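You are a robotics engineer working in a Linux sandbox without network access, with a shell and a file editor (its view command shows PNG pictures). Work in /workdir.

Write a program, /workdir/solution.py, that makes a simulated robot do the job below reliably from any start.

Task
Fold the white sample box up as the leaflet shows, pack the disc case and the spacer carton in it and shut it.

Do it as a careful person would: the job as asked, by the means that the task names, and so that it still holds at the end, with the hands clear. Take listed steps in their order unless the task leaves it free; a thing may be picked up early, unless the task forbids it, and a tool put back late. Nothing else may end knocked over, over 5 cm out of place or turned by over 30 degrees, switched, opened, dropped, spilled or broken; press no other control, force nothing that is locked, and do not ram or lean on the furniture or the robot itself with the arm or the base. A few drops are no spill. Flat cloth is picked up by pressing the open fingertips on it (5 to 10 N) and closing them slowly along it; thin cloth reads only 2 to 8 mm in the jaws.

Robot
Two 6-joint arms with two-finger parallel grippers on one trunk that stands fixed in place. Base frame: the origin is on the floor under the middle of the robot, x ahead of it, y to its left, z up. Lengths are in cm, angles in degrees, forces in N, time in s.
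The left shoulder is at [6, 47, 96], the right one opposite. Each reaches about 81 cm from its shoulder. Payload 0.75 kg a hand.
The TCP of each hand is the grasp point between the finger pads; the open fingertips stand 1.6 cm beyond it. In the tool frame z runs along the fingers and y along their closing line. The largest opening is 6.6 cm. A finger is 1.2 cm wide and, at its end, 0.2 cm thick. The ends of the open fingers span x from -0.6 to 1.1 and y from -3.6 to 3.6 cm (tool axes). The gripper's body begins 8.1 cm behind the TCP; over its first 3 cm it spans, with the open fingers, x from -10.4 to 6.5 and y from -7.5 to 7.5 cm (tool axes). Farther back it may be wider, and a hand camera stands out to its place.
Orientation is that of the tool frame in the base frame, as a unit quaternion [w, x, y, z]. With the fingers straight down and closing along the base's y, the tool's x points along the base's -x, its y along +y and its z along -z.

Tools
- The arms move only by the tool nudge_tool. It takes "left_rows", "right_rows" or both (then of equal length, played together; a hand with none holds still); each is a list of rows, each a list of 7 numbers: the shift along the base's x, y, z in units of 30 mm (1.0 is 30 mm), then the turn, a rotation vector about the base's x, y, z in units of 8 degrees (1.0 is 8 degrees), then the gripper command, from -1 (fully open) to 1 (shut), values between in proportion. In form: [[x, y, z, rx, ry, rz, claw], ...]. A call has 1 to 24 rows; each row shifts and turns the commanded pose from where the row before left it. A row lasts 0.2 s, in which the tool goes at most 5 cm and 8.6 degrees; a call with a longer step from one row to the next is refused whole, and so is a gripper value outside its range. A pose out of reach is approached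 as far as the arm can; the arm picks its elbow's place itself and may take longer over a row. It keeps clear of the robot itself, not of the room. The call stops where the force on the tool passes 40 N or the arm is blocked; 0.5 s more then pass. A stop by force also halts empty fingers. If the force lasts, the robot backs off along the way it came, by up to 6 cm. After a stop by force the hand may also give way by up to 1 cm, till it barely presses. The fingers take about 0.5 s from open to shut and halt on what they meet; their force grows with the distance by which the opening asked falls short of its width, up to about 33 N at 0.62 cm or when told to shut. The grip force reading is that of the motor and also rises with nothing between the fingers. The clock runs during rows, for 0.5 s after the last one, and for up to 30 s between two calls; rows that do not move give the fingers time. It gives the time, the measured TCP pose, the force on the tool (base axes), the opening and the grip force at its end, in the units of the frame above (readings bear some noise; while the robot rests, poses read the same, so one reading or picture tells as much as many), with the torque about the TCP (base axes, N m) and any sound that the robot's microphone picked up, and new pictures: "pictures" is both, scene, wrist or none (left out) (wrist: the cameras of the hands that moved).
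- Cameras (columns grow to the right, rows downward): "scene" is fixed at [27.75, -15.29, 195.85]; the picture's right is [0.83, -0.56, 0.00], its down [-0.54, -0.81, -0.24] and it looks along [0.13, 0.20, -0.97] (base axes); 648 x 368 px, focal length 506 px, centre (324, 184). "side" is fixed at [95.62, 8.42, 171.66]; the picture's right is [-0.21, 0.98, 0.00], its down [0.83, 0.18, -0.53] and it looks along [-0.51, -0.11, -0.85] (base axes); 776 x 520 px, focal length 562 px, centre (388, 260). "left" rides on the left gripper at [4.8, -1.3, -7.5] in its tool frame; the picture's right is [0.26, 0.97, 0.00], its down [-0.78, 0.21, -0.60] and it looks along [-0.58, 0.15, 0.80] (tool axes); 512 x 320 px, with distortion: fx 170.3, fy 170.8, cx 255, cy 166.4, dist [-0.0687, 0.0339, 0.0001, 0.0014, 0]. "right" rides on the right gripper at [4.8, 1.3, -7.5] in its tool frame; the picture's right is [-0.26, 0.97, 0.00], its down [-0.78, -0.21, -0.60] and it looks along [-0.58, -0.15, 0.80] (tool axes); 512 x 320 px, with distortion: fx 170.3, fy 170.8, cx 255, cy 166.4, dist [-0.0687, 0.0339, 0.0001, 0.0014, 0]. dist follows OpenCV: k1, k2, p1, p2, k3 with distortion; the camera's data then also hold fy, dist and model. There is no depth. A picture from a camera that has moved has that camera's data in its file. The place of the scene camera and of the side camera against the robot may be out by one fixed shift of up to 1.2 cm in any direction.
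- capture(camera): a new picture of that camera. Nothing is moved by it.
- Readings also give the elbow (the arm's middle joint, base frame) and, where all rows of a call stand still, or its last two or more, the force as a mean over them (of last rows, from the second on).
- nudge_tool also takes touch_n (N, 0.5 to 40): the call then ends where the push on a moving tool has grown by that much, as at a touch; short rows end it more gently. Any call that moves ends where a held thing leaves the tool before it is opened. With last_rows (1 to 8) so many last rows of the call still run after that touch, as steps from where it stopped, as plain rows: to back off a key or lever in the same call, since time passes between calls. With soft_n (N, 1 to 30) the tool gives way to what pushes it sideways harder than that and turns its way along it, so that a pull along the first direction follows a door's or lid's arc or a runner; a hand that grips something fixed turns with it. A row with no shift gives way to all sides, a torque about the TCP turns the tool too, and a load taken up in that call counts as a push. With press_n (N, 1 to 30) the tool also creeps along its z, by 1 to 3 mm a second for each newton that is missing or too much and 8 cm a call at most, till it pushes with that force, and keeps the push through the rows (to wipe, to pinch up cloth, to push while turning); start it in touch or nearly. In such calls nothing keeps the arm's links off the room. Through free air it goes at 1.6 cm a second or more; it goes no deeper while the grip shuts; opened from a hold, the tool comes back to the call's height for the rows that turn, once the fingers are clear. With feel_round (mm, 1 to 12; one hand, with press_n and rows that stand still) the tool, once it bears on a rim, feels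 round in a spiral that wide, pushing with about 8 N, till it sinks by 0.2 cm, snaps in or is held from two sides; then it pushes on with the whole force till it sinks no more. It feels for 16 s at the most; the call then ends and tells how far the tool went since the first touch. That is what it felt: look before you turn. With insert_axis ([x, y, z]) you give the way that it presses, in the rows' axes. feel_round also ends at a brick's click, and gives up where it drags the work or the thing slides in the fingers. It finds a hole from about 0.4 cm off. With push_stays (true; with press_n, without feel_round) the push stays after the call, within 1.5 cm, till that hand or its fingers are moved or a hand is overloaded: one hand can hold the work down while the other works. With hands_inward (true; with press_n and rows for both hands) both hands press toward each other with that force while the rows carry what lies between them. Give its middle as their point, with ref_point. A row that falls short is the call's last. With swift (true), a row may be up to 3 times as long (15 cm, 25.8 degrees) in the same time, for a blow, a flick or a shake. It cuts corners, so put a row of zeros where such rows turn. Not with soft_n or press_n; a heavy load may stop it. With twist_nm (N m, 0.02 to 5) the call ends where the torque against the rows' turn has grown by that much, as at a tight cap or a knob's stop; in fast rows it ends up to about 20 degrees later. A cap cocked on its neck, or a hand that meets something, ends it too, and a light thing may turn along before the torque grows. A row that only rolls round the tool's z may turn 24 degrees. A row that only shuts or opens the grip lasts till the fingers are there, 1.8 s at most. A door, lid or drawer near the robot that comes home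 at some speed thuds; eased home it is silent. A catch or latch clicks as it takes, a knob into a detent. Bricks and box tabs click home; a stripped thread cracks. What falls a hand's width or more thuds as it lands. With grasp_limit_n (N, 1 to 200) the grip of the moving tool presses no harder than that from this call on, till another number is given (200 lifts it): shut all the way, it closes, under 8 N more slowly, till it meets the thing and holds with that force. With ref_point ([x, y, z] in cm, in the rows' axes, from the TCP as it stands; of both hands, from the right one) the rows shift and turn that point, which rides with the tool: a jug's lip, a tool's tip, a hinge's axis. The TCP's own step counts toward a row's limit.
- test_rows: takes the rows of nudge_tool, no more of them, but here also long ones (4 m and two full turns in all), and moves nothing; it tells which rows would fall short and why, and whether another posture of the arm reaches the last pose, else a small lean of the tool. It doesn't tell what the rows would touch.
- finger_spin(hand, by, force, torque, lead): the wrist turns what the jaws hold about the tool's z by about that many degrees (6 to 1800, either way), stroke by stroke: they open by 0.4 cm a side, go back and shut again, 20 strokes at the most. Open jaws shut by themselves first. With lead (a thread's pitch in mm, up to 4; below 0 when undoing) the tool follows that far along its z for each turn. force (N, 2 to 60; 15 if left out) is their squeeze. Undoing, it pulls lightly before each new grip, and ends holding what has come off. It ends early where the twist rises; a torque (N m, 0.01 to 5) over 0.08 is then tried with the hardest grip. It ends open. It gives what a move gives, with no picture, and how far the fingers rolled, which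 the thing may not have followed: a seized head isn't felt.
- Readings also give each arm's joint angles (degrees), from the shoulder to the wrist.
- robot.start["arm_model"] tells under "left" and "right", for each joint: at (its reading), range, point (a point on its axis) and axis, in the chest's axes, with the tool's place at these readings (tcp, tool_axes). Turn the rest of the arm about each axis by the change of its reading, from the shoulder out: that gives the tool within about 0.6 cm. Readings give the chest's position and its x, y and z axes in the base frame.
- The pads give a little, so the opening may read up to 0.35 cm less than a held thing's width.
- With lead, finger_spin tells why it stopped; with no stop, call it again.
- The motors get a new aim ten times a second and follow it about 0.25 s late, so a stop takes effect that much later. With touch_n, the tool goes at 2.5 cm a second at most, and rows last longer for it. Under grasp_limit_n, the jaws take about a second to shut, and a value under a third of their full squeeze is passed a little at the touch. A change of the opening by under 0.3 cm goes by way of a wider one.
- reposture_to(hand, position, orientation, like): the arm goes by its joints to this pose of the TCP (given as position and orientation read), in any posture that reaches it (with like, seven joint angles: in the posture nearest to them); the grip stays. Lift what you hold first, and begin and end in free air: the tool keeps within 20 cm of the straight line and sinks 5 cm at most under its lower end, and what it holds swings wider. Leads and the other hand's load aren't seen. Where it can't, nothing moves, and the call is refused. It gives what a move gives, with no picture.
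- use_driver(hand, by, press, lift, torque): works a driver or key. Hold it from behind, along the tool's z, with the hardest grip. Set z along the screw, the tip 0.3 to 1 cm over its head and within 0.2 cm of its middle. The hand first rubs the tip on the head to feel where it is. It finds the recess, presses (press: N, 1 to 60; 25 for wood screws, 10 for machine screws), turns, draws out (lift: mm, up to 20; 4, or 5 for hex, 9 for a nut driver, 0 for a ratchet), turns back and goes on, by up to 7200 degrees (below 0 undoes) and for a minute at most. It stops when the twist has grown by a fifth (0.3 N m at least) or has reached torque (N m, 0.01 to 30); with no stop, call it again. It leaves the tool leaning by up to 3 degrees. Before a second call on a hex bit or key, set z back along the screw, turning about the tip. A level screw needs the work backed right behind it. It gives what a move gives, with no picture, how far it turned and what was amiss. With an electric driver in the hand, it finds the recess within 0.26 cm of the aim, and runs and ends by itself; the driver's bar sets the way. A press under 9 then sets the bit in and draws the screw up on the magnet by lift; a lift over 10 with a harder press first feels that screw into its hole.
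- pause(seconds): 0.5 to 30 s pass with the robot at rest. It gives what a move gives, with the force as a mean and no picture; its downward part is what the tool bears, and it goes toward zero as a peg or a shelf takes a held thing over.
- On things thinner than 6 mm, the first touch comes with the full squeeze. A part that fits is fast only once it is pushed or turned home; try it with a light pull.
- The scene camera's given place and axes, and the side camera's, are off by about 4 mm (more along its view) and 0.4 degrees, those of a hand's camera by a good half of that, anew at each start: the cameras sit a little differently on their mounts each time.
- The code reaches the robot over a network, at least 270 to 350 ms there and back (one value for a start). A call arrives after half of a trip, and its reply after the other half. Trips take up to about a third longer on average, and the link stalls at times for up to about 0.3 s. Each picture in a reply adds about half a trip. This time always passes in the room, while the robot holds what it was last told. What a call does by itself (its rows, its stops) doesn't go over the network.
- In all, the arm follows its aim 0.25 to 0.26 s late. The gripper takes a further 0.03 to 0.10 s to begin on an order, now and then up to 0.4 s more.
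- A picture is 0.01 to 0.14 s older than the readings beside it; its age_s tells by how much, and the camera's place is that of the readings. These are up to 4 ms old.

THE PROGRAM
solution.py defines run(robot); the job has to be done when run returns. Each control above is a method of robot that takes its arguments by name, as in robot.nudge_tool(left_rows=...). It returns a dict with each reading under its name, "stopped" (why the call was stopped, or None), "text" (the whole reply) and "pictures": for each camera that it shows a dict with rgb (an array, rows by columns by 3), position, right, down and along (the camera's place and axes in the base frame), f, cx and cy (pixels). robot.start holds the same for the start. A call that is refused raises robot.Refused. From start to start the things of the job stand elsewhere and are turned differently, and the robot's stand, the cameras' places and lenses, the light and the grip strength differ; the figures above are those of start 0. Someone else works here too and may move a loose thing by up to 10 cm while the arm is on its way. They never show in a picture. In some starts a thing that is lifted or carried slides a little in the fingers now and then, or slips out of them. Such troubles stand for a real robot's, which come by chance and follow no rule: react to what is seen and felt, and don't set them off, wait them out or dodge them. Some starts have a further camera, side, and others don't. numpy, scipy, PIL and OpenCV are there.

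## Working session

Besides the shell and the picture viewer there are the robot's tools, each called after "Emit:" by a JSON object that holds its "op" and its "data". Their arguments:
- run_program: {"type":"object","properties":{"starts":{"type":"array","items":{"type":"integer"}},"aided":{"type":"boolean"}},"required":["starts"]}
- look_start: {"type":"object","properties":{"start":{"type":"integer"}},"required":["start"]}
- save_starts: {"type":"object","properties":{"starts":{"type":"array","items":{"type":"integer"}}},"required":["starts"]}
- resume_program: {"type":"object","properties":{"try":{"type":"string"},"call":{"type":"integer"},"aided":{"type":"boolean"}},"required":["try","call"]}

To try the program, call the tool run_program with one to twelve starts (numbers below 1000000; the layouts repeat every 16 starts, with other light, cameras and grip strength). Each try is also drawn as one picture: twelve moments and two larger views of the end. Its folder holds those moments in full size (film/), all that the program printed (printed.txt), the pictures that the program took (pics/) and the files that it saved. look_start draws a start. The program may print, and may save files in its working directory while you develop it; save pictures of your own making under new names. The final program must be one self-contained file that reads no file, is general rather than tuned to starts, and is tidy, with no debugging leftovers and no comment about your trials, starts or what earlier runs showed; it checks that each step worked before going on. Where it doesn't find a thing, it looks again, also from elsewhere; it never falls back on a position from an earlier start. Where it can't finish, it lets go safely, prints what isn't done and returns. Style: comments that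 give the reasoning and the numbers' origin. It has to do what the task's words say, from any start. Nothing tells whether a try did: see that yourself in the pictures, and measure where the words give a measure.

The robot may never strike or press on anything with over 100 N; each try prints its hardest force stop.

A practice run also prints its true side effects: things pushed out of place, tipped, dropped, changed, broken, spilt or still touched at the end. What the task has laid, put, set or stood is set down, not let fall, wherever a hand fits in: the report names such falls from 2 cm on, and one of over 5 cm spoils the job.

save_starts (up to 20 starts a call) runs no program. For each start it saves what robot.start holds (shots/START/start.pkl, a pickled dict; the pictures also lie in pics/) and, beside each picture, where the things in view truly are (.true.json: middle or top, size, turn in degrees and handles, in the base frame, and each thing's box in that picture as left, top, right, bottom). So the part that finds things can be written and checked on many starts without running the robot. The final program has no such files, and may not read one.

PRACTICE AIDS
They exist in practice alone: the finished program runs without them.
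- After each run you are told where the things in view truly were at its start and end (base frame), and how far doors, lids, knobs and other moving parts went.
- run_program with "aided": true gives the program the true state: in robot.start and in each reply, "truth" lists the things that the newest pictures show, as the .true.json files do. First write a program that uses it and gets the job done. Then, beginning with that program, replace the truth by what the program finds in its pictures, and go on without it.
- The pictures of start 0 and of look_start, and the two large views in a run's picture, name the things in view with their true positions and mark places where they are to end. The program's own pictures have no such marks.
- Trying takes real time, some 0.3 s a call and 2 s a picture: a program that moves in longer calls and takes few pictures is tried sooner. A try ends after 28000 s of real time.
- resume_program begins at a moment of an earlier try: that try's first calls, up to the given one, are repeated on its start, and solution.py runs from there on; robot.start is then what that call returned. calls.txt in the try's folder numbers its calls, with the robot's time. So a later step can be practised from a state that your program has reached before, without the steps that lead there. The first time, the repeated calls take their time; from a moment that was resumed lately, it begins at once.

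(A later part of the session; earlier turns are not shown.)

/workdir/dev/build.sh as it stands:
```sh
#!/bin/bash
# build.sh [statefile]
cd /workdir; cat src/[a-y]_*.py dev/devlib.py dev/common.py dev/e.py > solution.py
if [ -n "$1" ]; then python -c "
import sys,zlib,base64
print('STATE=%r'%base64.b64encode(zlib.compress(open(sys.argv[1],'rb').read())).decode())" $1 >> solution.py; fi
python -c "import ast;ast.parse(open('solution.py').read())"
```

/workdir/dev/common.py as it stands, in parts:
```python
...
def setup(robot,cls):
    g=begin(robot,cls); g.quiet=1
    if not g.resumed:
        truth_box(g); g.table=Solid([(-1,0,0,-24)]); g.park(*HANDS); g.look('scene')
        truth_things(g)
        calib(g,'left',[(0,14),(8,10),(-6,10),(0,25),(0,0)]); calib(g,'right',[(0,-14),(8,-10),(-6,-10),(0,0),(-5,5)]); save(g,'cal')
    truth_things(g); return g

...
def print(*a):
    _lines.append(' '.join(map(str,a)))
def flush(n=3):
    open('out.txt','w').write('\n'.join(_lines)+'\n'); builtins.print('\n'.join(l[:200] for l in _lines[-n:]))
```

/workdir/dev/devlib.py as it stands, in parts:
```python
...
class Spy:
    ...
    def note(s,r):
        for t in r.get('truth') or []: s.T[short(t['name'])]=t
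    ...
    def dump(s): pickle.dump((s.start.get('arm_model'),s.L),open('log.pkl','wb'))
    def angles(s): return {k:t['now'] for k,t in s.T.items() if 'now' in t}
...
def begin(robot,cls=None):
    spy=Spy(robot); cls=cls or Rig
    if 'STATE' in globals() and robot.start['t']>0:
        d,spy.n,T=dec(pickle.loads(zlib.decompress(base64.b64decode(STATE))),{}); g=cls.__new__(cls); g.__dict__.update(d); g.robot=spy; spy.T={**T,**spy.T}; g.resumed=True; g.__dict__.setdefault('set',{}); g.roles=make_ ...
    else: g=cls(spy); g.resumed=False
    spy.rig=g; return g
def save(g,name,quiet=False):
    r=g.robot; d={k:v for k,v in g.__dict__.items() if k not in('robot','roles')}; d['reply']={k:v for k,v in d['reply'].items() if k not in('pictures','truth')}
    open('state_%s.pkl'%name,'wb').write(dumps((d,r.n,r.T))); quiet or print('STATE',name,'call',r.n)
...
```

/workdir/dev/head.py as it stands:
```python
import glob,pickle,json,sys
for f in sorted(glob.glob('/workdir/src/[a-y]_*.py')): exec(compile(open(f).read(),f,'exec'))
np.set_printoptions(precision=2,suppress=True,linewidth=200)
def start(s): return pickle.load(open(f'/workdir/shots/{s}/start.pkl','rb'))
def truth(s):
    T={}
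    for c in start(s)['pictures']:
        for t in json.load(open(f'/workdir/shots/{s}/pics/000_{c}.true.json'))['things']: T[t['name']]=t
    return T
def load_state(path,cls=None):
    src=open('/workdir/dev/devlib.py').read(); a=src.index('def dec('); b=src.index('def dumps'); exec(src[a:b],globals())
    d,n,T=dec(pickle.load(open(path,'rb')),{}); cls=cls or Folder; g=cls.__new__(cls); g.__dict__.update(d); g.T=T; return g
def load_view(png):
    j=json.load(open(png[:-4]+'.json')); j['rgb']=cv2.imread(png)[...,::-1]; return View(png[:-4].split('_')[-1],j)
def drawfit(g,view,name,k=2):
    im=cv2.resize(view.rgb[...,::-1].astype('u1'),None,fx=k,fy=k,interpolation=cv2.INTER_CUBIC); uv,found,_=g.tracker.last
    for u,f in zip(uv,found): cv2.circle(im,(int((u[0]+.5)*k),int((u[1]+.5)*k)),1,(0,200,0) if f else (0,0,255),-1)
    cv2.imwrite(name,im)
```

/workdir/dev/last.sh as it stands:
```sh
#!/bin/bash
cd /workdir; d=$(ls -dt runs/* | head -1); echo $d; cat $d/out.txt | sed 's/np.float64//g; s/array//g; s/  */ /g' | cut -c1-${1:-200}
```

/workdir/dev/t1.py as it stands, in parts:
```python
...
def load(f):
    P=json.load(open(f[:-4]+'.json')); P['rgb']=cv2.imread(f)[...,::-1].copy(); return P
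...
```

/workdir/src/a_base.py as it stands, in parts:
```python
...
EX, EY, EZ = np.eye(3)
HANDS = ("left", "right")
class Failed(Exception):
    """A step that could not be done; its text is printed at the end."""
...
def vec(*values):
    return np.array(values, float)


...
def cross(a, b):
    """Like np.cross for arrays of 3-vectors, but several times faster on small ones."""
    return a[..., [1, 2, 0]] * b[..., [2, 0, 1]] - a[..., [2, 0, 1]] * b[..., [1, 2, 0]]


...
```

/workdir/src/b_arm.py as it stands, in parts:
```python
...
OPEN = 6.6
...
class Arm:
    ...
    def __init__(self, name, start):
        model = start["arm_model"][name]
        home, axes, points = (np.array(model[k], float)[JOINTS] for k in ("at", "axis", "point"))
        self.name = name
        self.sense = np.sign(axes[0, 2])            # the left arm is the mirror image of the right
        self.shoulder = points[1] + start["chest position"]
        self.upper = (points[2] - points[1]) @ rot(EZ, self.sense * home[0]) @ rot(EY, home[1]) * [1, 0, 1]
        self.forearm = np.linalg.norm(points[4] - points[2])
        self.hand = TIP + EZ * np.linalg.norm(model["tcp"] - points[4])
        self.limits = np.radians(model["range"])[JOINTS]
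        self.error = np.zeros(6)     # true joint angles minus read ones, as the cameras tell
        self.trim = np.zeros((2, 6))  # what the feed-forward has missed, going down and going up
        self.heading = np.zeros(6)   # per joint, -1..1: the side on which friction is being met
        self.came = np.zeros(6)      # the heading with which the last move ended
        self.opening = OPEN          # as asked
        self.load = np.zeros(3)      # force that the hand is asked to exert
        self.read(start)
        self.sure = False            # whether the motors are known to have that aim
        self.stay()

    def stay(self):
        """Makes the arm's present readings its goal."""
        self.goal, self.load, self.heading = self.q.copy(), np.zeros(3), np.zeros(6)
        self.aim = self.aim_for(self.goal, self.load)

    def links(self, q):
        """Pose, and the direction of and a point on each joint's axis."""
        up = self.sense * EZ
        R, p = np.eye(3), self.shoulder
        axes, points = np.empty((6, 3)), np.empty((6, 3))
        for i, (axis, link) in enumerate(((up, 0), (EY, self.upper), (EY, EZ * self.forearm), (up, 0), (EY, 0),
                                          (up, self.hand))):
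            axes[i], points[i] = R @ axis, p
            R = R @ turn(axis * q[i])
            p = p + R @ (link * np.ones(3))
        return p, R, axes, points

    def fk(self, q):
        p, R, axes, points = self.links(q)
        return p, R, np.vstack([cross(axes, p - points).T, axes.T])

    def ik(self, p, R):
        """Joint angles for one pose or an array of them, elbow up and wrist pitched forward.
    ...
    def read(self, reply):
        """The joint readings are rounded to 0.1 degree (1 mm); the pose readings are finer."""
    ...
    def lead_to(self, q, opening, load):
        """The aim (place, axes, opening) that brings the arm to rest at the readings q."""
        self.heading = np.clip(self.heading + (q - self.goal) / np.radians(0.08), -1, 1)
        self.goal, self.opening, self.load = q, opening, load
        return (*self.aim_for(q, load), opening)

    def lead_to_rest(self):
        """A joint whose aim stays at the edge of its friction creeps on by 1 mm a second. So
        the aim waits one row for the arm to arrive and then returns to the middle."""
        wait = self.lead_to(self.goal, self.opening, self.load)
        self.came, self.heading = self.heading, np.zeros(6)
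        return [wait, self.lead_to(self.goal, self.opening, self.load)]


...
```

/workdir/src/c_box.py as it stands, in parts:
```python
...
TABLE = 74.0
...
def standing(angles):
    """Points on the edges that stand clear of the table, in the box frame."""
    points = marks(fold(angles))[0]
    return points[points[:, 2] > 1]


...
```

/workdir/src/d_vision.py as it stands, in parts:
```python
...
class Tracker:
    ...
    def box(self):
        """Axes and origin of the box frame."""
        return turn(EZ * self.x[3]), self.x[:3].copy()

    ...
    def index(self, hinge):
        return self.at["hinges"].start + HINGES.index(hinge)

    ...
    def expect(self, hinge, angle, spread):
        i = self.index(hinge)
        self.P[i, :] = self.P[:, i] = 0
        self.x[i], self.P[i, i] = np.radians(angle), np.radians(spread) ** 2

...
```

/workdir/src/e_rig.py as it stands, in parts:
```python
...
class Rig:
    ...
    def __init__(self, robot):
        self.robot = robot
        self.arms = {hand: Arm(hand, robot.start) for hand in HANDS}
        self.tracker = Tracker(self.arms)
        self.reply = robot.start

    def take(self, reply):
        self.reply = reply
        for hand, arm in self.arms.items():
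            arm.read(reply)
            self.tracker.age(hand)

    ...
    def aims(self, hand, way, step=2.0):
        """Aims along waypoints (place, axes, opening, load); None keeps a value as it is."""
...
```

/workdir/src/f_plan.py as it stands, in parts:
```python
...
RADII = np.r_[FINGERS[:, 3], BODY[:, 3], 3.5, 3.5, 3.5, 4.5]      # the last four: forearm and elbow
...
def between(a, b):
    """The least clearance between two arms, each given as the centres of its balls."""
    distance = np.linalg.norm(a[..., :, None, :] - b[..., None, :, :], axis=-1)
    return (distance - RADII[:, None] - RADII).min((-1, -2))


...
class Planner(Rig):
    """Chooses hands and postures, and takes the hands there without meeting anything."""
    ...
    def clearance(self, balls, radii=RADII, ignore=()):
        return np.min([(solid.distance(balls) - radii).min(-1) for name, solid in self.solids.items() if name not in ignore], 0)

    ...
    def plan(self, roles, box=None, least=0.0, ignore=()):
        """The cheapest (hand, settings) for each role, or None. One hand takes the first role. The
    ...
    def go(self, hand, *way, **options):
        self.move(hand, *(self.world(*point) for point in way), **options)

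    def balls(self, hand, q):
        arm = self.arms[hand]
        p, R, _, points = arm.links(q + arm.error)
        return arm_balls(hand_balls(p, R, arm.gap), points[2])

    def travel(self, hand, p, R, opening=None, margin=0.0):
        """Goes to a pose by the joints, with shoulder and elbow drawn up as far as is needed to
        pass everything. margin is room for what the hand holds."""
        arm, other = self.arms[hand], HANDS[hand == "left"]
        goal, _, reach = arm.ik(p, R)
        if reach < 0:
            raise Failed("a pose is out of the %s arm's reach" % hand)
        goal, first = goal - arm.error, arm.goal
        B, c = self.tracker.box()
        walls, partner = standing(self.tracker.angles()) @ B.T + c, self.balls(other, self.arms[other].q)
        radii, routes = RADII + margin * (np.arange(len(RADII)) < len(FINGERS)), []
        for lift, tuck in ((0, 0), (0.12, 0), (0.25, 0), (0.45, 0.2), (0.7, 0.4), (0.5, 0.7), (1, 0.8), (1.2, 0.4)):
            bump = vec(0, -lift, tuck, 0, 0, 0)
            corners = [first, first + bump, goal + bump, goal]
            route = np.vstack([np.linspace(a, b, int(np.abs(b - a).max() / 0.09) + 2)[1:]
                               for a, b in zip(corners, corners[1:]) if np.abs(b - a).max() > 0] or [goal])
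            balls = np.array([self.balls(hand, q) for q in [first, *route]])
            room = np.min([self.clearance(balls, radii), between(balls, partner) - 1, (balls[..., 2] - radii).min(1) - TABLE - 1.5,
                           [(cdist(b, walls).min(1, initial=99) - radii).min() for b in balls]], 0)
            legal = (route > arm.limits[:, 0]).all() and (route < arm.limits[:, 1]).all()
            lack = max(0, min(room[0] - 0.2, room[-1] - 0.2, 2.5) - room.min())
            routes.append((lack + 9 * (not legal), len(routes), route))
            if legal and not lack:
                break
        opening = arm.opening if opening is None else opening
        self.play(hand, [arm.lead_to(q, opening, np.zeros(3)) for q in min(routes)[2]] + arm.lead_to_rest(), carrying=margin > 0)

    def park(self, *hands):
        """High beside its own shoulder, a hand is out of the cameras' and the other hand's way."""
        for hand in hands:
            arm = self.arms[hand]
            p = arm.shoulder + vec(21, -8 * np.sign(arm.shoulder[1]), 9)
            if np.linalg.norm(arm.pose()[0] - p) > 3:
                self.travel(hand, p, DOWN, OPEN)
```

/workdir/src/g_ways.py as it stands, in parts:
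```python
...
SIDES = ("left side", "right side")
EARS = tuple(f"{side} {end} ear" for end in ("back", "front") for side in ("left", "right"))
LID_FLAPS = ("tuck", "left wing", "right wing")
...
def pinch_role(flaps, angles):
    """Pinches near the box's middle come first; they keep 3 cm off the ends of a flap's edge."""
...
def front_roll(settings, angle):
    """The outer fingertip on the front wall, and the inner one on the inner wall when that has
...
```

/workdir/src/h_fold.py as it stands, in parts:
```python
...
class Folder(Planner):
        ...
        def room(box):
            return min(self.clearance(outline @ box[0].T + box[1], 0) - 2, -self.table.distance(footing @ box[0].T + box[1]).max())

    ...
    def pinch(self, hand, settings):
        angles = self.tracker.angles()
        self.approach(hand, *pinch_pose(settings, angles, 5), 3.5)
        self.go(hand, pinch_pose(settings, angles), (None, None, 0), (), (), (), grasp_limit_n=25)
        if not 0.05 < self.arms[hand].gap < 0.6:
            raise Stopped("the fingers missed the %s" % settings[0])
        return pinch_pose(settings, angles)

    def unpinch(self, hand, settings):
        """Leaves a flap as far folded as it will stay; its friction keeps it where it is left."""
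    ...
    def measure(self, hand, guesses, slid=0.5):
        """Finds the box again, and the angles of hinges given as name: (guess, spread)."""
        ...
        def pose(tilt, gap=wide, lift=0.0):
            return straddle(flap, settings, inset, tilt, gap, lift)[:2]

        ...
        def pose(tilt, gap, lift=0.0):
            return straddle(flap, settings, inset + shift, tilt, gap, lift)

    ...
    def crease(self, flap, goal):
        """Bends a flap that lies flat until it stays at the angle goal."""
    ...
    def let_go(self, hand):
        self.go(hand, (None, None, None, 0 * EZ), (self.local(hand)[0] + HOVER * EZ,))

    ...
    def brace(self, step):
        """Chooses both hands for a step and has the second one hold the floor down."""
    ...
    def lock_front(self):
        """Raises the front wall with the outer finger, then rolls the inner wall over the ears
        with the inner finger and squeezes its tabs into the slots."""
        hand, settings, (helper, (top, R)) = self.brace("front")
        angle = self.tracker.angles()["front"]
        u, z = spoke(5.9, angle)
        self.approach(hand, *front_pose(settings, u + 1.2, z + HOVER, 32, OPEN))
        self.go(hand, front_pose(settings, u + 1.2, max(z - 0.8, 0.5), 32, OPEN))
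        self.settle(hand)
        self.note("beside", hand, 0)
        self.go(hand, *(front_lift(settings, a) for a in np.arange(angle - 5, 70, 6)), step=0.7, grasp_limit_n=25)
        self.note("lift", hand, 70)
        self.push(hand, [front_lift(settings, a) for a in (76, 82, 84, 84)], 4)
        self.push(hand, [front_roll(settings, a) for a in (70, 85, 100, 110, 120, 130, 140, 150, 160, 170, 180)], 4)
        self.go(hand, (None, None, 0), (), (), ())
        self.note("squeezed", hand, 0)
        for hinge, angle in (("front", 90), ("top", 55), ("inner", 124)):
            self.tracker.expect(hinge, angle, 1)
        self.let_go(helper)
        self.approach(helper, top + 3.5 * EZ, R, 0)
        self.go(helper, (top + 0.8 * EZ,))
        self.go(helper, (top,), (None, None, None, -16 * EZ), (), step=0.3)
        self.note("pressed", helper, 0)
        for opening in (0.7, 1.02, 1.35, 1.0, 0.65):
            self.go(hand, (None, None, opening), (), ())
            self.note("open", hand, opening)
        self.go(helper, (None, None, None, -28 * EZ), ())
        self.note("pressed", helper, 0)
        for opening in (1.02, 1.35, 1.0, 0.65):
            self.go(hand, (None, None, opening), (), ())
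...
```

```bash
cd /workdir; dev/last.sh 190 | tail -42; ls runs | tail -5; cat shots/5/pics/000_scene.true.json | python -c "
import json,sys
for t in json.load(sys.stdin)['things']:
    if 'box' not in t['name'] or t['name']=='white sample box': print(t)"
```

```text
runs/052_start5
 #613 drawn 4.0 gap 0.18 g33 F [ 1. 1. -1.] miss [-0. 0.12 0.01] inner=80 top=1 LBE=93 LS=90 front=19 RFE=88 LFE=85 RBE=85 RS=88
#617 measured left side guess 89 seen 89.4+-0.6 true 88.2; fit 0.96 164 box off [-0.21 0.64] 0.8
#617 chose ('right', (0, 10, 1)) ('left', (([-2. , 4. , 0.45]), ([0. , 0.31, 0.95]), ([-1., 0., 0.]))) ('left', (([-7. , -8.7, 5.5]), ([-0.47, -0. , 0.88]), ([0.88, 0. , 0.47])))
 #632 beside 0.0 gap 6.58 g0 F [-0. -1. -1.] miss [-0.04 -0.09 -0.07] inner=80 top=1 LBE=93 LS=88 front=18 RFE=88 LFE=85 RBE=85 RS=88
 #633 lift 70.0 gap 6.60 g1 F [-2. -4. -3.] miss [ 0.44 -0.73 -0.21] inner=80 top=1 LBE=93 LS=88 front=56 RFE=88 LFE=86 RBE=85 RS=88
 #634 push 3.6 gap 6.60 g1 F [-2. -4. -3.] miss [ 0.45 -0.57 -0.24] inner=80 top=1 LBE=93 LS=88 front=66 RFE=88 LFE=87 RBE=85 RS=88
 #635 push 4.0 gap 6.60 g1 F [ 3. -2. -0.] miss [ 0.43 -0.31 -0.21] inner=80 top=1 LBE=93 LS=88 front=76 RFE=88 LFE=88 RBE=85 RS=88
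 #636 push 4.0 gap 6.60 g1 F [ 3. -2. -1.] miss [ 0.35 -0.27 -0.17] inner=80 top=1 LBE=93 LS=88 front=79 RFE=89 LFE=88 RBE=85 RS=88
 #637 push 4.0 gap 6.60 g1 F [ 3. -2. -0.] miss [ 0.35 -0.26 -0.16] inner=80 top=1 LBE=93 LS=88 front=79 RFE=89 LFE=88 RBE=85 RS=88
 #638 push 4.0 gap 4.05 g1 F [ 3. 0. -1.] miss [-0.38 0.3 -0.17] inner=82 top=1 LBE=93 LS=88 front=86 RFE=89 LFE=89 RBE=85 RS=88
 #639 push 3.4 gap 4.05 g1 F [-2. -4. 1.] miss [-0.37 0.36 0.12] inner=89 top=1 LBE=93 LS=88 front=88 RFE=89 LFE=89 RBE=85 RS=88
 #640 push 2.3 gap 3.77 g1 F [ 0. -0. -0.] miss [-0.24 0.36 0.16] inner=102 top=2 LBE=93 LS=88 front=87 RFE=89 LFE=89 RBE=85 RS=88
 #641 push 1.1 gap 3.50 g1 F [-1. -2. 0.] miss [-0.12 0.21 0.13] inner=113 top=3 LBE=93 LS=88 front=85 RFE=89 LFE=89 RBE=85 RS=88
 #642 push 1.1 gap 3.33 g1 F [-0. -2. -0.] miss [-0.03 0.1 0.23] inner=121 top=4 LBE=93 LS=88 front=83 RFE=89 LFE=89 RBE=85 RS=88
 #643 push 1.6 gap 3.10 g0 F [-3. -3. 2.] miss [-0.1 0.19 0.47] inner=127 top=4 LBE=93 LS=89 front=86 RFE=89 LFE=89 RBE=85 RS=89
 #644 push 2.4 gap 2.74 g2 F [-4. -3. 0.] miss [-0.28 0.27 0.44] inner=135 top=5 LBE=93 LS=89 front=89 RFE=90 LFE=90 RBE=85 RS=89
 #645 push 2.5 gap 2.37 g3 F [-4. -3. -2.] miss [-0.3 0.22 0.51] inner=140 top=7 LBE=93 LS=90 front=90 RFE=90 LFE=90 RBE=85 RS=90
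 #646 push 2.2 gap 2.16 g9 F [-4. -2. 1.] miss [-0.22 0.3 0.7 ] inner=139 top=12 LBE=93 LS=90 front=90 RFE=90 LFE=90 RBE=85 RS=90
 #647 push 3.2 gap 1.89 g17 F [-2. 2. 6.] miss [-0.21 0.39 0.91] inner=137 top=18 LBE=93 LS=90 front=90 RFE=90 LFE=90 RBE=85 RS=90
 #648 push 4.0 gap 1.63 g19 F [-2. -0. 4.] miss [-0.24 0.56 0.98] inner=135 top=25 LBE=93 LS=90 front=91 RFE=90 LFE=90 RBE=85 RS=90
 #649 squeezed 0.0 gap 1.27 g21 F [-1. 1. 5.] miss [-0.21 0.37 0.99] inner=130 top=38 LBE=93 LS=90 front=91 RFE=90 LFE=90 RBE=85 RS=90
 #659 pressed 0.0 gap 0.00 g9 F [ 4. -4. 18.] miss [ 0.06 -0.03 0.2 ] inner=121 top=59 LBE=93 LS=91 front=90 RFE=90 LFE=90 RBE=85 RS=91
 #660 open 0.7 gap 0.85 g9 F [0. 2. 5.] miss [0.21 0. 0.88] inner=119 top=60 LBE=93 LS=91 front=90 RFE=90 LFE=90 RBE=85 RS=91
 #661 open 1.0 gap 1.08 g1 F [-1. 0. 2.] miss [ 0.26 -0.12 0.76] inner=114 top=65 LBE=93 LS=91 front=90 RFE=90 LFE=90 RBE=85 RS=91
 #662 open 1.4 gap 1.38 g0 F [2. 3. 1.] miss [ 0.27 -0.16 0.63] inner=111 top=67 LBE=93 LS=91 front=90 RFE=90 LFE=90 RBE=85 RS=91
 #663 open 1.0 gap 0.99 g1 F [-1. 1. 2.] miss [ 0.23 -0.17 0.64] inner=112 top=68 LBE=93 LS=91 front=90 RFE=90 LFE=90 RBE=85 RS=91
 #664 open 0.7 gap 0.85 g22 F [-1. 1. 3.] miss [ 0.23 -0.17 0.63] inner=111 top=69 LBE=93 LS=91 front=90 RFE=90 LFE=90 RBE=85 RS=91
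 #665 pressed 0.0 gap 0.00 g8 F [ 6. -3. 30.] miss [-0.03 0.02 0.05] inner=111 top=69 LBE=93 LS=91 front=90 RFE=90 LFE=90 RBE=85 RS=91
 #666 heard: click, click
 #666 open 1.0 gap 1.06 g0 F [-1. 0. -0.] miss [ 0.33 -0.19 0.64] inner=96 top=84 LBE=93 LS=91 front=90 RFE=90 LFE=90 RBE=85 RS=91
 #667 open 1.4 gap 1.36 g0 F [1. 1. 1.] miss [ 0.36 -0.25 0.57] inner=93 top=88 LBE=93 LS=91 front=90 RFE=90 LFE=90 RBE=85 RS=91
 #668 open 1.0 gap 0.97 g2 F [ 0. 2. -0.] miss [ 0.35 -0.18 0.58] inner=92 top=88 LBE=93 LS=91 front=90 RFE=90 LFE=90 RBE=85 RS=91
 #669 open 0.7 gap 0.87 g18 F [1. 3. 2.] miss [ 0.33 -0.18 0.57] inner=92 top=89 LBE=93 LS=91 front=90 RFE=90 LFE=90 RBE=85 RS=91
#672 measured front guess 90 seen 90.0+-5.0 true 89.5; top guess 90 seen 108.5+-2.0 true 86.7; inner guess 90 seen 90.0+-5.0 true 92.5; fit 0.69 22 box off [-0.54 0.61] 1.0
STATE front call 672
048_start5
049_start5
050_start5
051_start5
052_start5
{'name': 'white sample box', 'centre': [38.2, -2.6, 74.1], 'size': [18.3, 18.3, 0.3], 'yaw': -1.0, 'tilt': 0, 'foot_top_z': [74.0, 74.3], 'box': [287, 171, 365, 259]}
{'name': 'disc case', 'centre': [33.4, -30.8, 75.1], 'size': [12.8, 5.4, 2.3], 'yaw': -81.0, 'tilt': 0, 'foot_top_z': [74.0, 76.3], 'box': [276, 101, 317, 145]}
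{'name': 'spacer carton', 'centre': [51.9, -30.3, 75.1], 'size': [11.5, 5.0, 2.2], 'yaw': -156.0, 'tilt': 0, 'foot_top_z': [74.0, 76.2], 'box': [222, 134, 261, 175]}
```

View /workdir/start0/pics/000_scene.png

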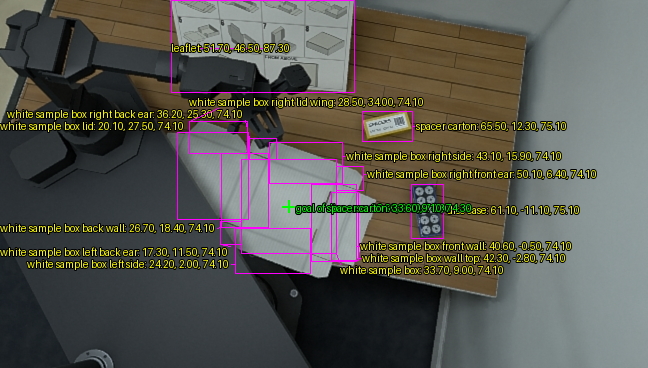

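```bash
cd /workdir; python - <<'E'
import re
def sub(f,a,b,n=1):
    s=open(f).read(); assert a in s,(f,a); open(f,'w').write(s.replace(a,b,n))
sub('src/e_rig.py','''        self.reply = robot.start

    def take(self, reply):
        self.reply = reply
''','''        self.reply = robot.start
        self.clicks = 0

    def take(self, reply):
        self.reply = reply
        self.clicks += sum(line.count("click") for line in reply["text"].splitlines() if line.startswith("heard"))
''')
s=open('src/h_fold.py').read()
a=s.index('        self.go(helper, (top,), (None, None, None, -16 * EZ)')
s=s[:a]+'''        self.go(helper, (top,))
        # The inner wall only slides down while the jaws ease off.
        for press in (27, 32):
            self.go(helper, (None, None, None, -press * EZ), (), step=0.3)
            for opening in (0.7, 1.02, 1.35, 1.0, 0.65, 1.02, 1.35):
                self.go(hand, (None, None, opening), (), ())
                self.note("open", hand, opening)
                if self.clicks > clicks and opening > 1.3:
                    break
            if self.clicks > clicks:
                break
        self.let_go(helper)
        p, R, _ = front_roll(settings, 180)
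        self.go(hand, (p, R, None, 0 * EZ), (p, R, 2.6), (), (p + 6 * EZ,), (None, None, OPEN))
        if self.clicks == clicks:
            self.measure(hand, {"front": (52, 8), "top": (30, 8), "inner": (88, 8)}, 0.6)
            return False
        for hinge in ("front", "top", "inner", *SIDES, *EARS[2:]):
            self.tracker.expect(hinge, 90, 0.7)
        self.measure(hand, {}, 0.6)
        return True
'''
s=s.replace('''        hand, settings, (helper, (top, R)) = self.brace("front")
''','''        hand, settings, (helper, (top, R)) = self.brace("front")
        clicks = self.clicks
''')
open('src/h_fold.py','w').write(s)
sub('dev/devlib.py',"g.__dict__.setdefault('set',{});","g.__dict__.setdefault('set',{}); g.__dict__.setdefault('clicks',0);")
E
cat > dev/e.py <<'E'
def run(robot):
    g=setup(robot,Folder)
    try:
        (h,s),=g.plan([pinch_role(['right side'],g.tracker.angles())]); g.let_go('left'); g.park(HANDS[h=='left']); g.pinch(h,s); g.unpinch(h,s)
        g.todo=[t for t in g.todo if t in ('front',)+LID_FLAPS]
        print(g.lock_front()); g.todo.remove('front'); save(g,'front')
        for f,goal in zip(LID_FLAPS,(102,92,92)):
            g.crease(f,goal); g.todo.remove(f); save(g,f.replace(' ','_'))
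    except Failed as e: print('FAILED',e)
    finally: g.robot.dump(); flush(1)
E
dev/build.sh runs/048_start5/state_raise.pkl
```

```text
(no output)
```

Emit:
{"op": "resume_program", "data": {"try": "runs/048_start5", "call": 595, "aided": true}}

```text
start 5: the program ran to its end; ended at 2164 s after 359 calls; force stops 1, the hardest at 40 N; side effects: none; picture: runs/053_start5/film.png
truly, at the start (base frame, cm): white sample box middle [38.2, -2.6, 74.1], turned -1.0 degrees; disc case middle [33.4, -30.8, 75.1], turned -81.0 degrees; white sample box inside top [38.2, -2.4, 74.3], turned -1.0 degrees; spacer carton middle [51.9, -30.3, 75.1], turned -156.0 degrees; white sample box inner wall middle [38.0, -20.0, 74.1], turned to -0.0 degrees (shut 90.0, open 0.0); white sample box wall top middle [38.0, -17.2, 74.1], turned to -0.0 degrees (shut 90.0, open 0.0); white sample box left back ear middle [26.6, 9.2, 74.1], turned to 0.0 degrees (shut 90.0, open 0.0); white sample box left side middle [26.5, -2.4, 74.1], turned to 0.0 degrees (shut 90.0, open 0.0); white sample box front wall middle [38.1, -14.3, 74.1], turned to -0.0 degrees (shut 90.0, open 0.0); white sample box back wall middle [38.3, 9.2, 74.1], turned to -0.0 degrees (shut 90.0, open 0.0); white sample box right front ear middle [49.8, -14.4, 74.1], turned to -0.0 degrees (shut 90.0, open 0.0); white sample box left lid wing middle [27.7, 20.8, 74.1], turned to 0.0 degrees (shut 90.0, open 0.0); white sample box left front ear middle [26.4, -14.2, 74.1], turned to -0.0 degrees (shut 90.0, open 0.0); white sample box lid middle [38.4, 20.4, 74.1], turned to 0.0 degrees (shut 90.0, open 0.0); white sample box right back ear middle [50.0, 9.0, 74.1], turned to 0.0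 degrees (shut 90.0, open 0.0); white sample box right side middle [49.9, -2.7, 74.1], turned to 0.0 degrees (shut 90.0, open 0.0)
truly, at the end (base frame, cm): white sample box middle [40.5, -1.0, 74.2], turned 4.0 degrees; disc case middle [33.4, -30.8, 75.1], turned -81.0 degrees; white sample box inside top [40.4, -0.9, 74.3], turned 4.0 degrees; spacer carton middle [51.9, -30.3, 75.1], turned -156.0 degrees; white sample box right lid wing middle [47.4, 22.8, 76.1], turned to 90.4 degrees (shut 90.0, open 0.0); white sample box lid middle [38.8, 21.8, 74.1], turned to 0.0 degrees (shut 90.0, open 0.0); white sample box lid flap middle [38.2, 29.9, 76.2], turned to 103.2 degrees (shut 90.0, open 0.0); white sample box left lid wing middle [30.2, 21.5, 76.1], turned to 92.9 degrees (shut 90.0, open 0.0); white sample box back wall middle [39.6, 10.6, 74.2], turned to -0.1 degrees (shut 90.0, open 0.0); white sample box right back ear middle [46.1, 8.5, 76.7], turned to 84.8 degrees (shut 90.0, open 0.0); white sample box left back ear middle [33.6, 7.2, 76.7], turned to 92.2 degrees (shut 90.0, open 0.0); white sample box right side middle [49.6, -0.4, 76.7], turned to 90.6 degrees (shut 90.0, open 0.0); white sample box left side middle [31.4, -1.7, 76.7], turned to 90.6 degrees (shut 90.0, open 0.0); white sample box right front ear middle [47.3, -9.5, 76.7], turned to 88.0 degrees (shut 90.0, open 0.0); white sample box inner wall middle [41.2, -11.0, 79.2], turned to 85.1 degrees (shut 90.0, open 0.0); leaflet middle [67.7, -2.9, 87.3], turned -91.0 degrees
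truly, parts that move: white sample box inner wall turns from 90 (shut) to 0 (open) degrees: -0 at the start, -0 to 139.5 on the way, 85.1 at the end; white sample box wall top turns from 90 (shut) to 0 (open) degrees: -0 at the start, -0 to 69 on the way, 35.5 at the end; white sample box left back ear turns from 90 (shut) to 0 (open) degrees: 0 at the start, 0 to 92.7 on the way, 92.2 at the end; white sample box left side turns from 90 (shut) to 0 (open) degrees: 0 at the start, 0 to 90.8 on the way, 90.6 at the end; white sample box front wall turns from 90 (shut) to 0 (open) degrees: -0 at the start, -0 to 90.6 on the way, 50.9 at the end; white sample box back wall turns from 90 (shut) to 0 (open) degrees: -0 at the start, -1 to 0.1 on the way, -0.1 at the end; white sample box right front ear turns from 90 (shut) to 0 (open) degrees: -0 at the start, -0 to 90.1 on the way, 88 at the end; white sample box left lid wing turns from 90 (shut) to 0 (open) degrees: 0 at the start, 0 to 156.4 on the way, 92.9 at the end
STATE right_wing call 954
```

```bash
cd /workdir; dev/last.sh 150 | sed -n '/squeezed/,$p' | sed 's/LBE.*//' | head -50; grep -n "force\|stopp" runs/053_start5/out.txt | head
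```

```text
 #649 squeezed 0.0 gap 0.99 g22 F [-3. -2. 1.] miss [0.04 0.1 1.04] inner=126 top=48 
 #652 left hand out of reach, approached as far as the arm can: row 10 (row 10: the arm would meet the other arm; short by 0.9 cm and 1.0 degrees)
 #653 the right forearm leant on something, up to 12 N | stopped (left hand): the force on the tool passed its limit at 40 N (the readings are from af
 #655 the right forearm leant on something, up to 12 N
 #667 open 0.7 gap 0.81 g23 F [ 1. 2. -1.] miss [ 0.47 -0.22 0.95] inner=119 top=60 
 #668 open 1.0 gap 1.06 g2 F [-3. -2. -0.] miss [ 0.42 -0.2 0.98] inner=108 top=69 
 #669 open 1.4 gap 1.36 g0 F [0. 1. 0.] miss [ 0.37 -0.15 0.99] inner=108 top=69 
 #670 open 1.0 gap 1.03 g4 F [-4. -3. 0.] miss [ 0.36 -0.19 1.04] inner=108 top=69 
 #671 open 0.7 gap 0.92 g20 F [-2. -2. 1.] miss [ 0.35 -0.19 1.02] inner=109 top=69 
 #672 open 1.0 gap 1.01 g0 F [-1. -2. -0.] miss [ 0.39 -0.19 1.01] inner=109 top=69 
 #673 open 1.4 gap 1.31 g0 F [ 1. 2. -0.] miss [ 0.41 -0.16 1. ] inner=109 top=69 
 #675 open 0.7 gap 0.92 g20 F [ 1. 0. -0.] miss [ 0.4 -0.18 0.99] inner=110 top=69 
 #676 open 1.0 gap 1.01 g0 F [-3. -3. -1.] miss [ 0.38 -0.19 1.03] inner=110 top=69 
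 #677 open 1.4 gap 1.31 g0 F [ 2. 3. -0.] miss [ 0.42 -0.15 1.01] inner=110 top=69 
 #678 open 1.0 gap 1.01 g0 F [1. 1. 1.] miss [ 0.44 -0.16 1.08] inner=110 top=69 
 #679 open 0.7 gap 0.90 g19 F [1. 2. 4.] miss [ 0.43 -0.12 1.06] inner=110 top=69 
 #680 open 1.0 gap 0.99 g0 F [-2. -2. -0.] miss [ 0.4 -0.13 1.09] inner=110 top=69 
 #681 open 1.4 gap 1.40 g0 F [-3. -3. 0.] miss [ 0.4 -0.14 1.03] inner=110 top=69 
#684 measured front guess 52 seen 54.6+-2.0 true 52.2; top guess 30 seen 28.6+-5.7 true 35.5; inner guess 88 seen 88.2+-5.5 true 85.1; fit 0.84 59 box
False
STATE front call 684
#685 chose ('left', ((0.0), 0, 1))
 #698 shut 5.5 gap 5.47 g7 F [ 2. -1. 18.] miss [-0.08 0.01 -0.07] inner=85 top=36 
 #700 tilt 15.4 gap 3.98 g0 F [ 5. -2. 17.] miss [-0.21 -0.59 -0.31] inner=85 top=36 
#702 measured tuck guess -0 seen 0.8+-1.6 true 0.3; fit 1.12 93 box off [-0.47 0.79] 0.5
#702 chose ('left', ((0.0), 0, 1))
 #711 shut 5.5 gap 5.36 g4 F [ 2. -0. 25.] miss [-0.06 0.08 -0.02] inner=85 top=36 
 #713 tilt 15.2 gap 3.96 g0 F [ 5. -1. 16.] miss [-0.23 -0.44 -0.27] inner=85 top=36 
#715 measured tuck guess 1 seen 2.1+-1.6 true 1.9; fit 1.13 95 box off [-0.47 0.78] 0.6
#715 chose ('left', ((0.0), 0, 1))
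 #724 shut 5.5 gap 5.29 g4 F [ 3. -1. 23.] miss [-0.09 0.08 -0.05] inner=85 top=36 
 #726 tilt 15.2 gap 5.15 g11 F [ 2. 2. 24.] miss [-0.17 0.16 -0.12] inner=85 top=36 
 #727 tilt 28.0 gap 4.53 g8 F [ 3. 6. 22.] miss [-0.09 0.49 -0.18] inner=85 top=36 
 #728 tilt 40.0 gap 4.12 g8 F [ 9. 5. 23.] miss [-0.08 0.83 -0.31] inner=85 top=36 
#730 measured tuck guess 22 seen 20.4+-1.9 true 19.0; fit 1.14 75 box off [-0.48 0.92] 0.6
#730 chose ('left', ((0.0), 0, 1))
 #738 shut 5.2 gap 4.88 g6 F [-3. 2. 16.] miss [-0.23 0.24 -0.03] inner=85 top=36 
 #740 tilt 16.5 gap 4.60 g6 F [-0. 3. 13.] miss [-0.25 0.39 -0.05] inner=85 top=36 
 #741 tilt 28.0 gap 4.39 g6 F [ 0. 5. 16.] miss [-0.24 0.4 -0.1 ] inner=85 top=36 
 #742 tilt 40.0 gap 4.09 g7 F [ 2. 5. 18.] miss [-0.2 0.54 -0.14] inner=85 top=36 
#744 measured tuck guess 34 seen 33.0+-1.6 true 32.2; fit 1.16 74 box off [-0.46 0.91] 0.6
#744 chose ('left', ((0.0), 0, 1))
 #753 shut 4.8 gap 3.33 g2 F [-2. 1. 14.] miss [-0.25 0.27 -0.01] inner=85 top=36 
 #754 gap 2.1 gap 2.21 g1 F [-2. 4. 17.] miss [-0.19 0.99 -0.03] inner=85 top=36 
 #755 gap 1.2 gap 1.27 g0 F [-5. 6. 16.] miss [-0.18 1. -0.03] inner=85 top=36 
 #757 tilt 16.5 gap 1.17 g0 F [-3. 6. 18.] miss [-0.22 0.88 -0.03] inner=85 top=36 
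 #758 tilt 28.0 gap 1.13 g0 F [-2. 6. 18.] miss [-0.19 0.85 -0.03] inner=85 top=36 
 #759 tilt 40.0 gap 1.08 g0 F [-2. 8. 17.] miss [-0.22 0.84 -0.01] inner=85 top=36 
#763 measured tuck guess 66 seen 60.6+-0.7 true 61.5; fit 1.12 63 box off [-0.29 0.66] 1.3
#763 chose ('left', ((0.0), 0, 1))
18:   #643 stopped in row 3 (right hand): the held thing left the tool; the commanded pose is now the measured one
20:   #645 stopped (right hand): the held thing left the tool; the commanded pose is now the measured one
25:   #653 the right forearm leant on something, up to 12 N | stopped (left hand): the force on the tool passed its limit at 40 N (the readings are from after the stop); the commanded pose is now the measured one
```

```bash
cd /workdir; dev/last.sh 230 | sed -n '1,30p' | sed 's/LBE.*//' | grep -v push; ls runs/053_start5/*.jpg | sed -n '1,12p' | xargs -n1 basename | tr '\n' ' '; sed -n '648,660p' runs/053_start5/calls.txt | cut -c1-200; dev/last.sh 150 | grep measured | tail -22 | cut -c1-80
```

```text
runs/053_start5
 #614 drawn 4.0 gap 0.18 g34 F [-0. -1. -0.] miss [ 0.02 -0.03 0.01] inner=80 top=1 
#618 measured left side guess 89 seen 89.3+-0.6 true 88.1; fit 0.98 165 box off [-0.29 0.68] 0.8
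#618 chose ('right', (0, 10, 1)) ('left', (([-2. , 4. , 0.45]), ([0. , 0.31, 0.95]), ([-1., 0., 0.]))) ('left', (([-7. , -8.7, 5.5]), ([-0.47, -0. , 0.88]), ([0.88, 0. , 0.47])))
 #629 beside 0.0 gap 6.58 g0 F [-1. -1. -0.] miss [ 0.02 -0.01 0.07] inner=80 top=1 
 #630 lift 70.0 gap 6.60 g1 F [-1. -4. -2.] miss [ 0.47 -0.69 -0.17] inner=80 top=1 
 #643 stopped in row 3 (right hand): the held thing left the tool; the commanded pose is now the measured one
 #645 stopped (right hand): the held thing left the tool; the commanded pose is now the measured one
 #649 squeezed 0.0 gap 0.99 g22 F [-3. -2. 1.] miss [0.04 0.1 1.04] inner=126 top=48 
 #652 left hand out of reach, approached as far as the arm can: row 10 (row 10: the arm would meet the other arm; short by 0.9 cm and 1.0 degrees)
 #653 the right forearm leant on something, up to 12 N | stopped (left hand): the force on the tool passed its limit at 40 N (the readings are from after the stop); the commanded pose is now the measured one
 #655 the right forearm leant on something, up to 12 N
 #667 open 0.7 gap 0.81 g23 F [ 1. 2. -1.] miss [ 0.47 -0.22 0.95] inner=119 top=60 
 #668 open 1.0 gap 1.06 g2 F [-3. -2. -0.] miss [ 0.42 -0.2 0.98] inner=108 top=69 
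 #669 open 1.4 gap 1.36 g0 F [0. 1. 0.] miss [ 0.37 -0.15 0.99] inner=108 top=69 
v603l.jpg v611r.jpg v617s.jpg v618r.jpg v623l.jpg v628r.jpg v659l.jpg v663l.jpg v684r.jpg v689l.jpg v692l.jpg v694l.jpg 648 1500.1 s nudge_tool
649 1502.1 s nudge_tool
650 1504.3 s nudge_tool
651 1509.9 s nudge_tool
652 1512.9 s nudge_tool
653 1514.3 s reposture_to
654 1515.7 s nudge_tool
655 1517.0 s reposture_to
656 1519.2 s nudge_tool
657 1520.6 s nudge_tool
658 1522.0 s nudge_tool
659 1522.3 s capture
660 1523.9 s nudge_tool
#618 measured left side guess 89 seen 89.3+-0.6 true 88.1; fit 0.98 165 box off 
 #643 stopped in row 3 (right hand): the held thing left the tool; the commanded
 #645 stopped (right hand): the held thing left the tool; the commanded pose is 
#684 measured front guess 52 seen 54.6+-2.0 true 52.2; top guess 30 seen 28.6+-5
#702 measured tuck guess -0 seen 0.8+-1.6 true 0.3; fit 1.12 93 box off [-0.47 0
#715 measured tuck guess 1 seen 2.1+-1.6 true 1.9; fit 1.13 95 box off [-0.47 0.
#730 measured tuck guess 22 seen 20.4+-1.9 true 19.0; fit 1.14 75 box off [-0.48
#744 measured tuck guess 34 seen 33.0+-1.6 true 32.2; fit 1.16 74 box off [-0.46
#763 measured tuck guess 66 seen 60.6+-0.7 true 61.5; fit 1.12 63 box off [-0.29
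#775 measured tuck guess 89 seen 93.0+-0.6 true 93.8; fit 1.04 109 box off [-0.2
#787 measured tuck guess 102 seen 102.4+-0.6 true 103.5; fit 0.97 114 box off [-
#805 measured left wing guess 21 seen 17.1+-2.3 true 17.0; fit 0.90 43 box off [
#821 measured left wing guess 32 seen 33.0+-0.8 true 33.0; fit 0.91 202 box off 
#840 measured left wing guess 66 seen 63.9+-0.8 true 64.8; fit 0.93 37 box off [
#853 measured left wing guess 92 seen 91.0+-0.9 true 93.3; fit 0.78 60 box off [
#872 measured right wing guess 3 seen 11.9+-2.2 true 12.4; fit 1.00 116 box off 
#891 measured right wing guess 28 seen 21.4+-2.2 true 25.1; fit 0.93 81 box off 
#907 measured right wing guess 37 seen 29.1+-1.3 true 30.7; fit 0.99 84 box off 
#921 measured right wing guess 29 seen 30.8+-1.5 true 33.7; fit 0.83 78 box off 
#941 measured right wing guess 66 seen 58.5+-1.0 true 59.1; fit 0.92 66 box off 
#954 measured right wing guess 89 seen 89.6+-0.7 true 90.4; fit 0.95 186 box off
```

```bash
cd /workdir; grep -n "#65[2-5]" runs/053_start5/out.txt | cut -c1-300; cat > dev/t9.py <<'E'
exec(open('/workdir/dev/head.py').read())
g=load_state('runs/053_start5/state_618.pkl'); m,L=pickle.load(open('runs/053_start5/log.pkl','rb'))
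B,c=g.tracker.box()
for l in L:
    if 649<=l['n']<=658:
        for h in HANDS: g.arms[h].read(l['r'])
        b={h:g.balls(h,g.arms[h].q) for h in HANDS}
        d=cdist(b['left'],b['right'])-RADII[:,None]-RADII; i=np.unravel_index(d.argmin(),d.shape)
        print(l['n'],l['name'],'%.1f'%d.min(),i,[((g.arms[h].pose()[0]-c)@B,np.degrees(g.arms[h].q).round()) for h in ('left',)], (g.arms['right'].pose()[0]-c)@B)
print(B.T@g.arms['right'].pose()[1], np.degrees(g.arms['right'].q))
E
python dev/t9.py | sed 's/np.int64//g; s/array//g'
```

```text
24:   #652 left hand out of reach, approached as far as the arm can: row 10 (row 10: the arm would meet the other arm; short by 0.9 cm and 1.0 degrees)
25:   #653 the right forearm leant on something, up to 12 N | stopped (left hand): the force on the tool passed its limit at 40 N (the readings are from after the stop); the commanded pose is now the measured one
26:   #655 the right forearm leant on something, up to 12 N
649 nudge_tool 3.6 ((11), (6)) [(([-2.08,  4.21,  0.45]), ([ 48.,  43.,  86.,  16.,  36., 122.]))] [-0.03 -8.62  2.86]
650 nudge_tool 4.0 ((11), (6)) [(([-1.21,  3.26,  9.46]), ([ 48.,  34.,  84.,  14.,  44., 126.]))] [ 0.07 -8.67  2.8 ]
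651 nudge_tool 3.1 ((4), (14)) [(([-4.37, -7.91, 24.11]), ([ 66.,  42.,  42., -15.,  70.,  19.]))] [ 0.15 -8.72  2.8 ]
652 nudge_tool -0.6 ((9), (16)) [(([ -6.24, -10.87,  19.41]), ([ 73.,  59.,  20., -28.,  82., -19.]))] [ 0.18 -8.74  2.8 ]
653 reposture_to 0.7 ((9), (15)) [(([ -6.6 , -10.3 ,  14.78]), ([ 73.,  58.,  31., -29.,  76., -15.]))] [ 0.41 -8.96  2.78]
654 nudge_tool 0.2 ((9), (15)) [(([ -6.34, -10.57,  15.81]), ([ 73.,  58.,  29., -30.,  77., -15.]))] [ 0.42 -8.96  2.79]
655 reposture_to 2.5 ((1), (11)) [(([-7.08, -8.52,  8.18]), ([ 73.,  57.,  45., -31.,  68., -11.]))] [ 0.44 -8.95  2.78]
656 nudge_tool 2.3 ((1), (11)) [(([-6.76, -8.27,  8.25]), ([ 73.,  56.,  47., -32.,  66., -10.]))] [ 0.43 -8.95  2.79]
657 nudge_tool 2.3 ((1), (11)) [(([-7.02, -8.52,  8.68]), ([ 73.,  56.,  46., -31.,  67., -11.]))] [ 0.43 -8.95  2.79]
658 nudge_tool 2.2 ((1), (11)) [(([-6.92, -8.6 ,  8.92]), ([ 74.,  56.,  45., -32.,  67., -11.]))] [ 0.43 -8.95  2.79]
[[-0.98 -0.   -0.17]
 [-0.    1.    0.02]
 [ 0.17  0.02 -0.98]] [43.48 55.06 55.34  6.32 78.14 46.33]
```

```bash
cd /workdir; python - <<'E'
def sub(f,a,b,n=1):
    s=open(f).read(); assert a in s,(f,a); open(f,'w').write(s.replace(a,b,n))
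def between_(f,a,b,new):
    s=open(f).read(); i=s.index(a); j=s.index(b,i) if b else len(s); open(f,'w').write(s[:i]+new+s[j:])
between_('src/b_arm.py','    def links(self, q):','    def fk(self','''    def links(self, q):
        """Pose, and the direction of and a point on each joint's axis, for one posture or many."""
        up = self.sense * EZ
        R, p = np.eye(3), self.shoulder
        axes, points = np.empty((2, *q.shape, 3))
        for i, (axis, link) in enumerate(((up, 0 * EZ), (EY, self.upper), (EY, EZ * self.forearm), (up, 0 * EZ),
                                          (EY, 0 * EZ), (up, self.hand))):
            axes[..., i, :], points[..., i, :] = R @ axis, p
            K, angle = cross(np.eye(3), axis), q[..., i, None, None]
            R = R @ (np.eye(3) + np.sin(angle) * K + (1 - np.cos(angle)) * (K @ K))
            p = p + R @ link
        return p, R, axes, points

''')
sub('src/b_arm.py','''        self.load = np.zeros(3)      # force''','''        self.held = np.zeros((0, 3))  # points on what it carries, in the tool's axes
        self.load = np.zeros(3)      # force''')
between_('src/f_plan.py','    def travel(self','    def park(self','''    def room(self, hand, route):
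        """Along a route of postures, the clearance from solids, other arm, table and box."""
        arm, other = self.arms[hand], HANDS[hand == "left"]
        p, R = arm.links(route + arm.error)[:2]
        balls = self.balls(hand, route)
        points = np.concatenate([balls, p[:, None] + arm.held @ R.transpose(0, 2, 1)], 1)
        radii = np.r_[RADII, np.zeros(len(arm.held))]
        B, c = self.tracker.box()
        walls = cdist(((points - c) @ B).reshape(-1, 3), self.walls).min(1, initial=99).reshape(points.shape[:2])
        return np.array([self.clearance(points, radii), between(balls, self.balls(other, self.arms[other].q)) - 1.5,
                         (points[..., 2] - radii).min(1) - TABLE - 1.5, (walls - radii).min(1)])

    def travel(self, hand, p, R, opening=None):
        """Goes to a pose by the joints. Routes by way of two more postures are tried, shortest
        first, for one that passes everything by 2.5 cm, or by as much as its ends do."""
        arm = self.arms[hand]
        goal, _, reach = arm.ik(p, R)
        if reach < 0:
            raise Failed("a pose is out of the %s arm's reach" % hand)
        first, goal = arm.goal, goal - arm.error
        self.walls = standing(self.tracker.angles())[::2]
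        wanted = np.minimum(self.room(hand, np.array([first, goal])).min(1) - 0.2, 2.5)
        rng = self.tracker.rng
        lifts = [(0, 0), (0.06, 0), (0.12, 0), (0.25, 0), (0.45, 0.2), (0.7, 0.4), (0.5, 0.7), (1, 0.8)]
        detours = [np.tile(vec(0, -lift, tuck, 0, 0, 0), (2, 1)) for lift, tuck in lifts]
        detours += [size * (vec(0, -0.6, 0.3, 0, 0, 0) + vec(0.4, 0.3, 0.4, 0.3, 0.3, 0) * rng.standard_normal((2, 6)))
                    for size in np.linspace(0.2, 1.2, 250)]
        least = np.inf
        for detour in detours:
            corners = [first, first + detour[0], goal + detour[1], goal]
            route = np.vstack([np.linspace(a, b, int(np.abs(b - a).max() / 0.09) + 2)[1:]
                               for a, b in zip(corners, corners[1:]) if np.abs(b - a).max() > 0] or [goal])
            beyond = np.maximum(arm.limits[:, 0] - route, route - arm.limits[:, 1]).max()
            lack = (wanted - self.room(hand, route).min(1)).clip(0).sum() + 50 * max(0, beyond)
            if lack < least:
                least, best = lack, route
            if not lack:
                break
        if least > 2.5:
            raise Failed("the %s hand finds no free way" % hand)
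        self.lack = least
        opening = arm.opening if opening is None else opening
        self.play(hand, [arm.lead_to(q, opening, np.zeros(3)) for q in best] + arm.lead_to_rest(), carrying=len(arm.held) > 0)

''')
sub('src/f_plan.py','points[2])','points[..., 2, :])')
between_('src/h_fold.py','        # The inner wall only slides','        self.let_go(helper)\n        p, R, _ = front_roll','''        # The inner wall only slides down while the jaws ease off. A light press brings its tabs
        # to the floor, the squeeze then draws them over the slots, and a hard press snaps them in.
        for press in (27, 30, 32):
            self.go(helper, (None, None, None, -15 * EZ), (), step=0.3)
            self.go(hand, (None, None, 1.02), (), (), (None, None, 1.35), ())
            self.note("open", hand, 1.35)
            self.arms[hand].goal = self.arms[hand].q.copy()
            self.go(hand, (front_roll(settings, 180)[0], None, 1.35), (None, None, 0), (), (), (), grasp_limit_n=200)
            self.note("squeezed", hand, 0)
            self.go(helper, (None, None, None, -press * EZ), ())
            self.note("pressed", helper, press)
            self.go(hand, (None, None, 1.02), (), (), (None, None, 1.35), ())
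            self.note("open", hand, 1.35)
            if self.clicks > clicks:
                break
''')
sub('dev/devlib.py',"[a.__dict__.setdefault('sure',True) for","[(a.__dict__.setdefault('sure',True),a.__dict__.setdefault('held',np.zeros((0,3)))) for")
E
cat >> dev/common.py <<'E'
_travel=Planner.travel
def travel(g,h,*a,**k):
    t=time.process_time(); _travel(g,h,*a,**k)
    if g.lack>0: print('   #%d travel lack %.1f'%(g.robot.n,g.lack),h,'%.1fs'%(time.process_time()-t))
Planner.travel=travel
E
cat > dev/t9.py <<'E'
exec(open('/workdir/dev/head.py').read())
import time
g=load_state('runs/053_start5/state_618.pkl'); m,L=pickle.load(open('runs/053_start5/log.pkl','rb'))
for a in g.arms.values(): a.held=np.zeros((0,3))
l={l['n']:l for l in L}
for h in HANDS: g.arms[h].read(l[658]['r'])
p,R=g.arms['left'].pose()
for h in HANDS: g.arms[h].read(l[650]['r']); g.arms[h].stay()
for k,v in dict(front=90,top=55,inner=124).items(): g.tracker.expect(k,v,1)
def play(h,aims,**k):
    print(len(aims)); B,c=g.tracker.box(); print(np.array([(a[0]-c)@B for a in aims[::4]]))
g.play=play; t=time.time(); g.travel('left',p,R); print(g.lack,time.time()-t)
E
python dev/t9.py
```

```text
35
[[ -0.41   1.    16.67]
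 [ -0.88  -0.46  24.16]
 [ -1.94  -2.6   23.94]
 [ -2.95  -4.58  23.85]
 [ -3.91  -6.45  23.97]
 [ -4.89  -8.24  24.33]
 [ -5.97  -9.97  24.97]
 [ -7.22 -11.63  25.89]
 [ -7.84 -11.14  10.41]]
0.0 0.031152009963989258
```

```bash
cd /workdir; cat >> dev/t9.py <<'E'
r0=g.room
def room(h,route):
    r=r0(h,route); global last; last=r; print(len(route),r.min(1),end=' | '); return r
g.room=room; g.arms['left'].stay(); g.play=lambda *a,**k:0; g.travel('left',p,R); print(); print(last[1])
E
python dev/t9.py | tail -4
```

```text
 [ -7.84 -11.14  10.41]]
0.0 0.028021574020385742
2 [ 2.07 -0.71  6.81  3.15] | 27 [ 2.07 -3.34  6.23  2.99] | 29 [ 2.07 -4.01  6.81  3.15] | 31 [ 2.07 -3.04  6.81  3.15] | 33 [ 2.07 -0.71  6.81  3.15] | 
[ 2.02  3.25  5.68  5.07  4.5   3.97  3.5   3.08  2.72  2.42  2.2   2.04  1.96  1.93  1.97  2.06  2.2   2.38  2.59  2.62  2.46  2.33  2.25  2.22  2.25  2.01  1.61  1.25  0.96  0.74 -0.43 -0.56 -0.71]
```

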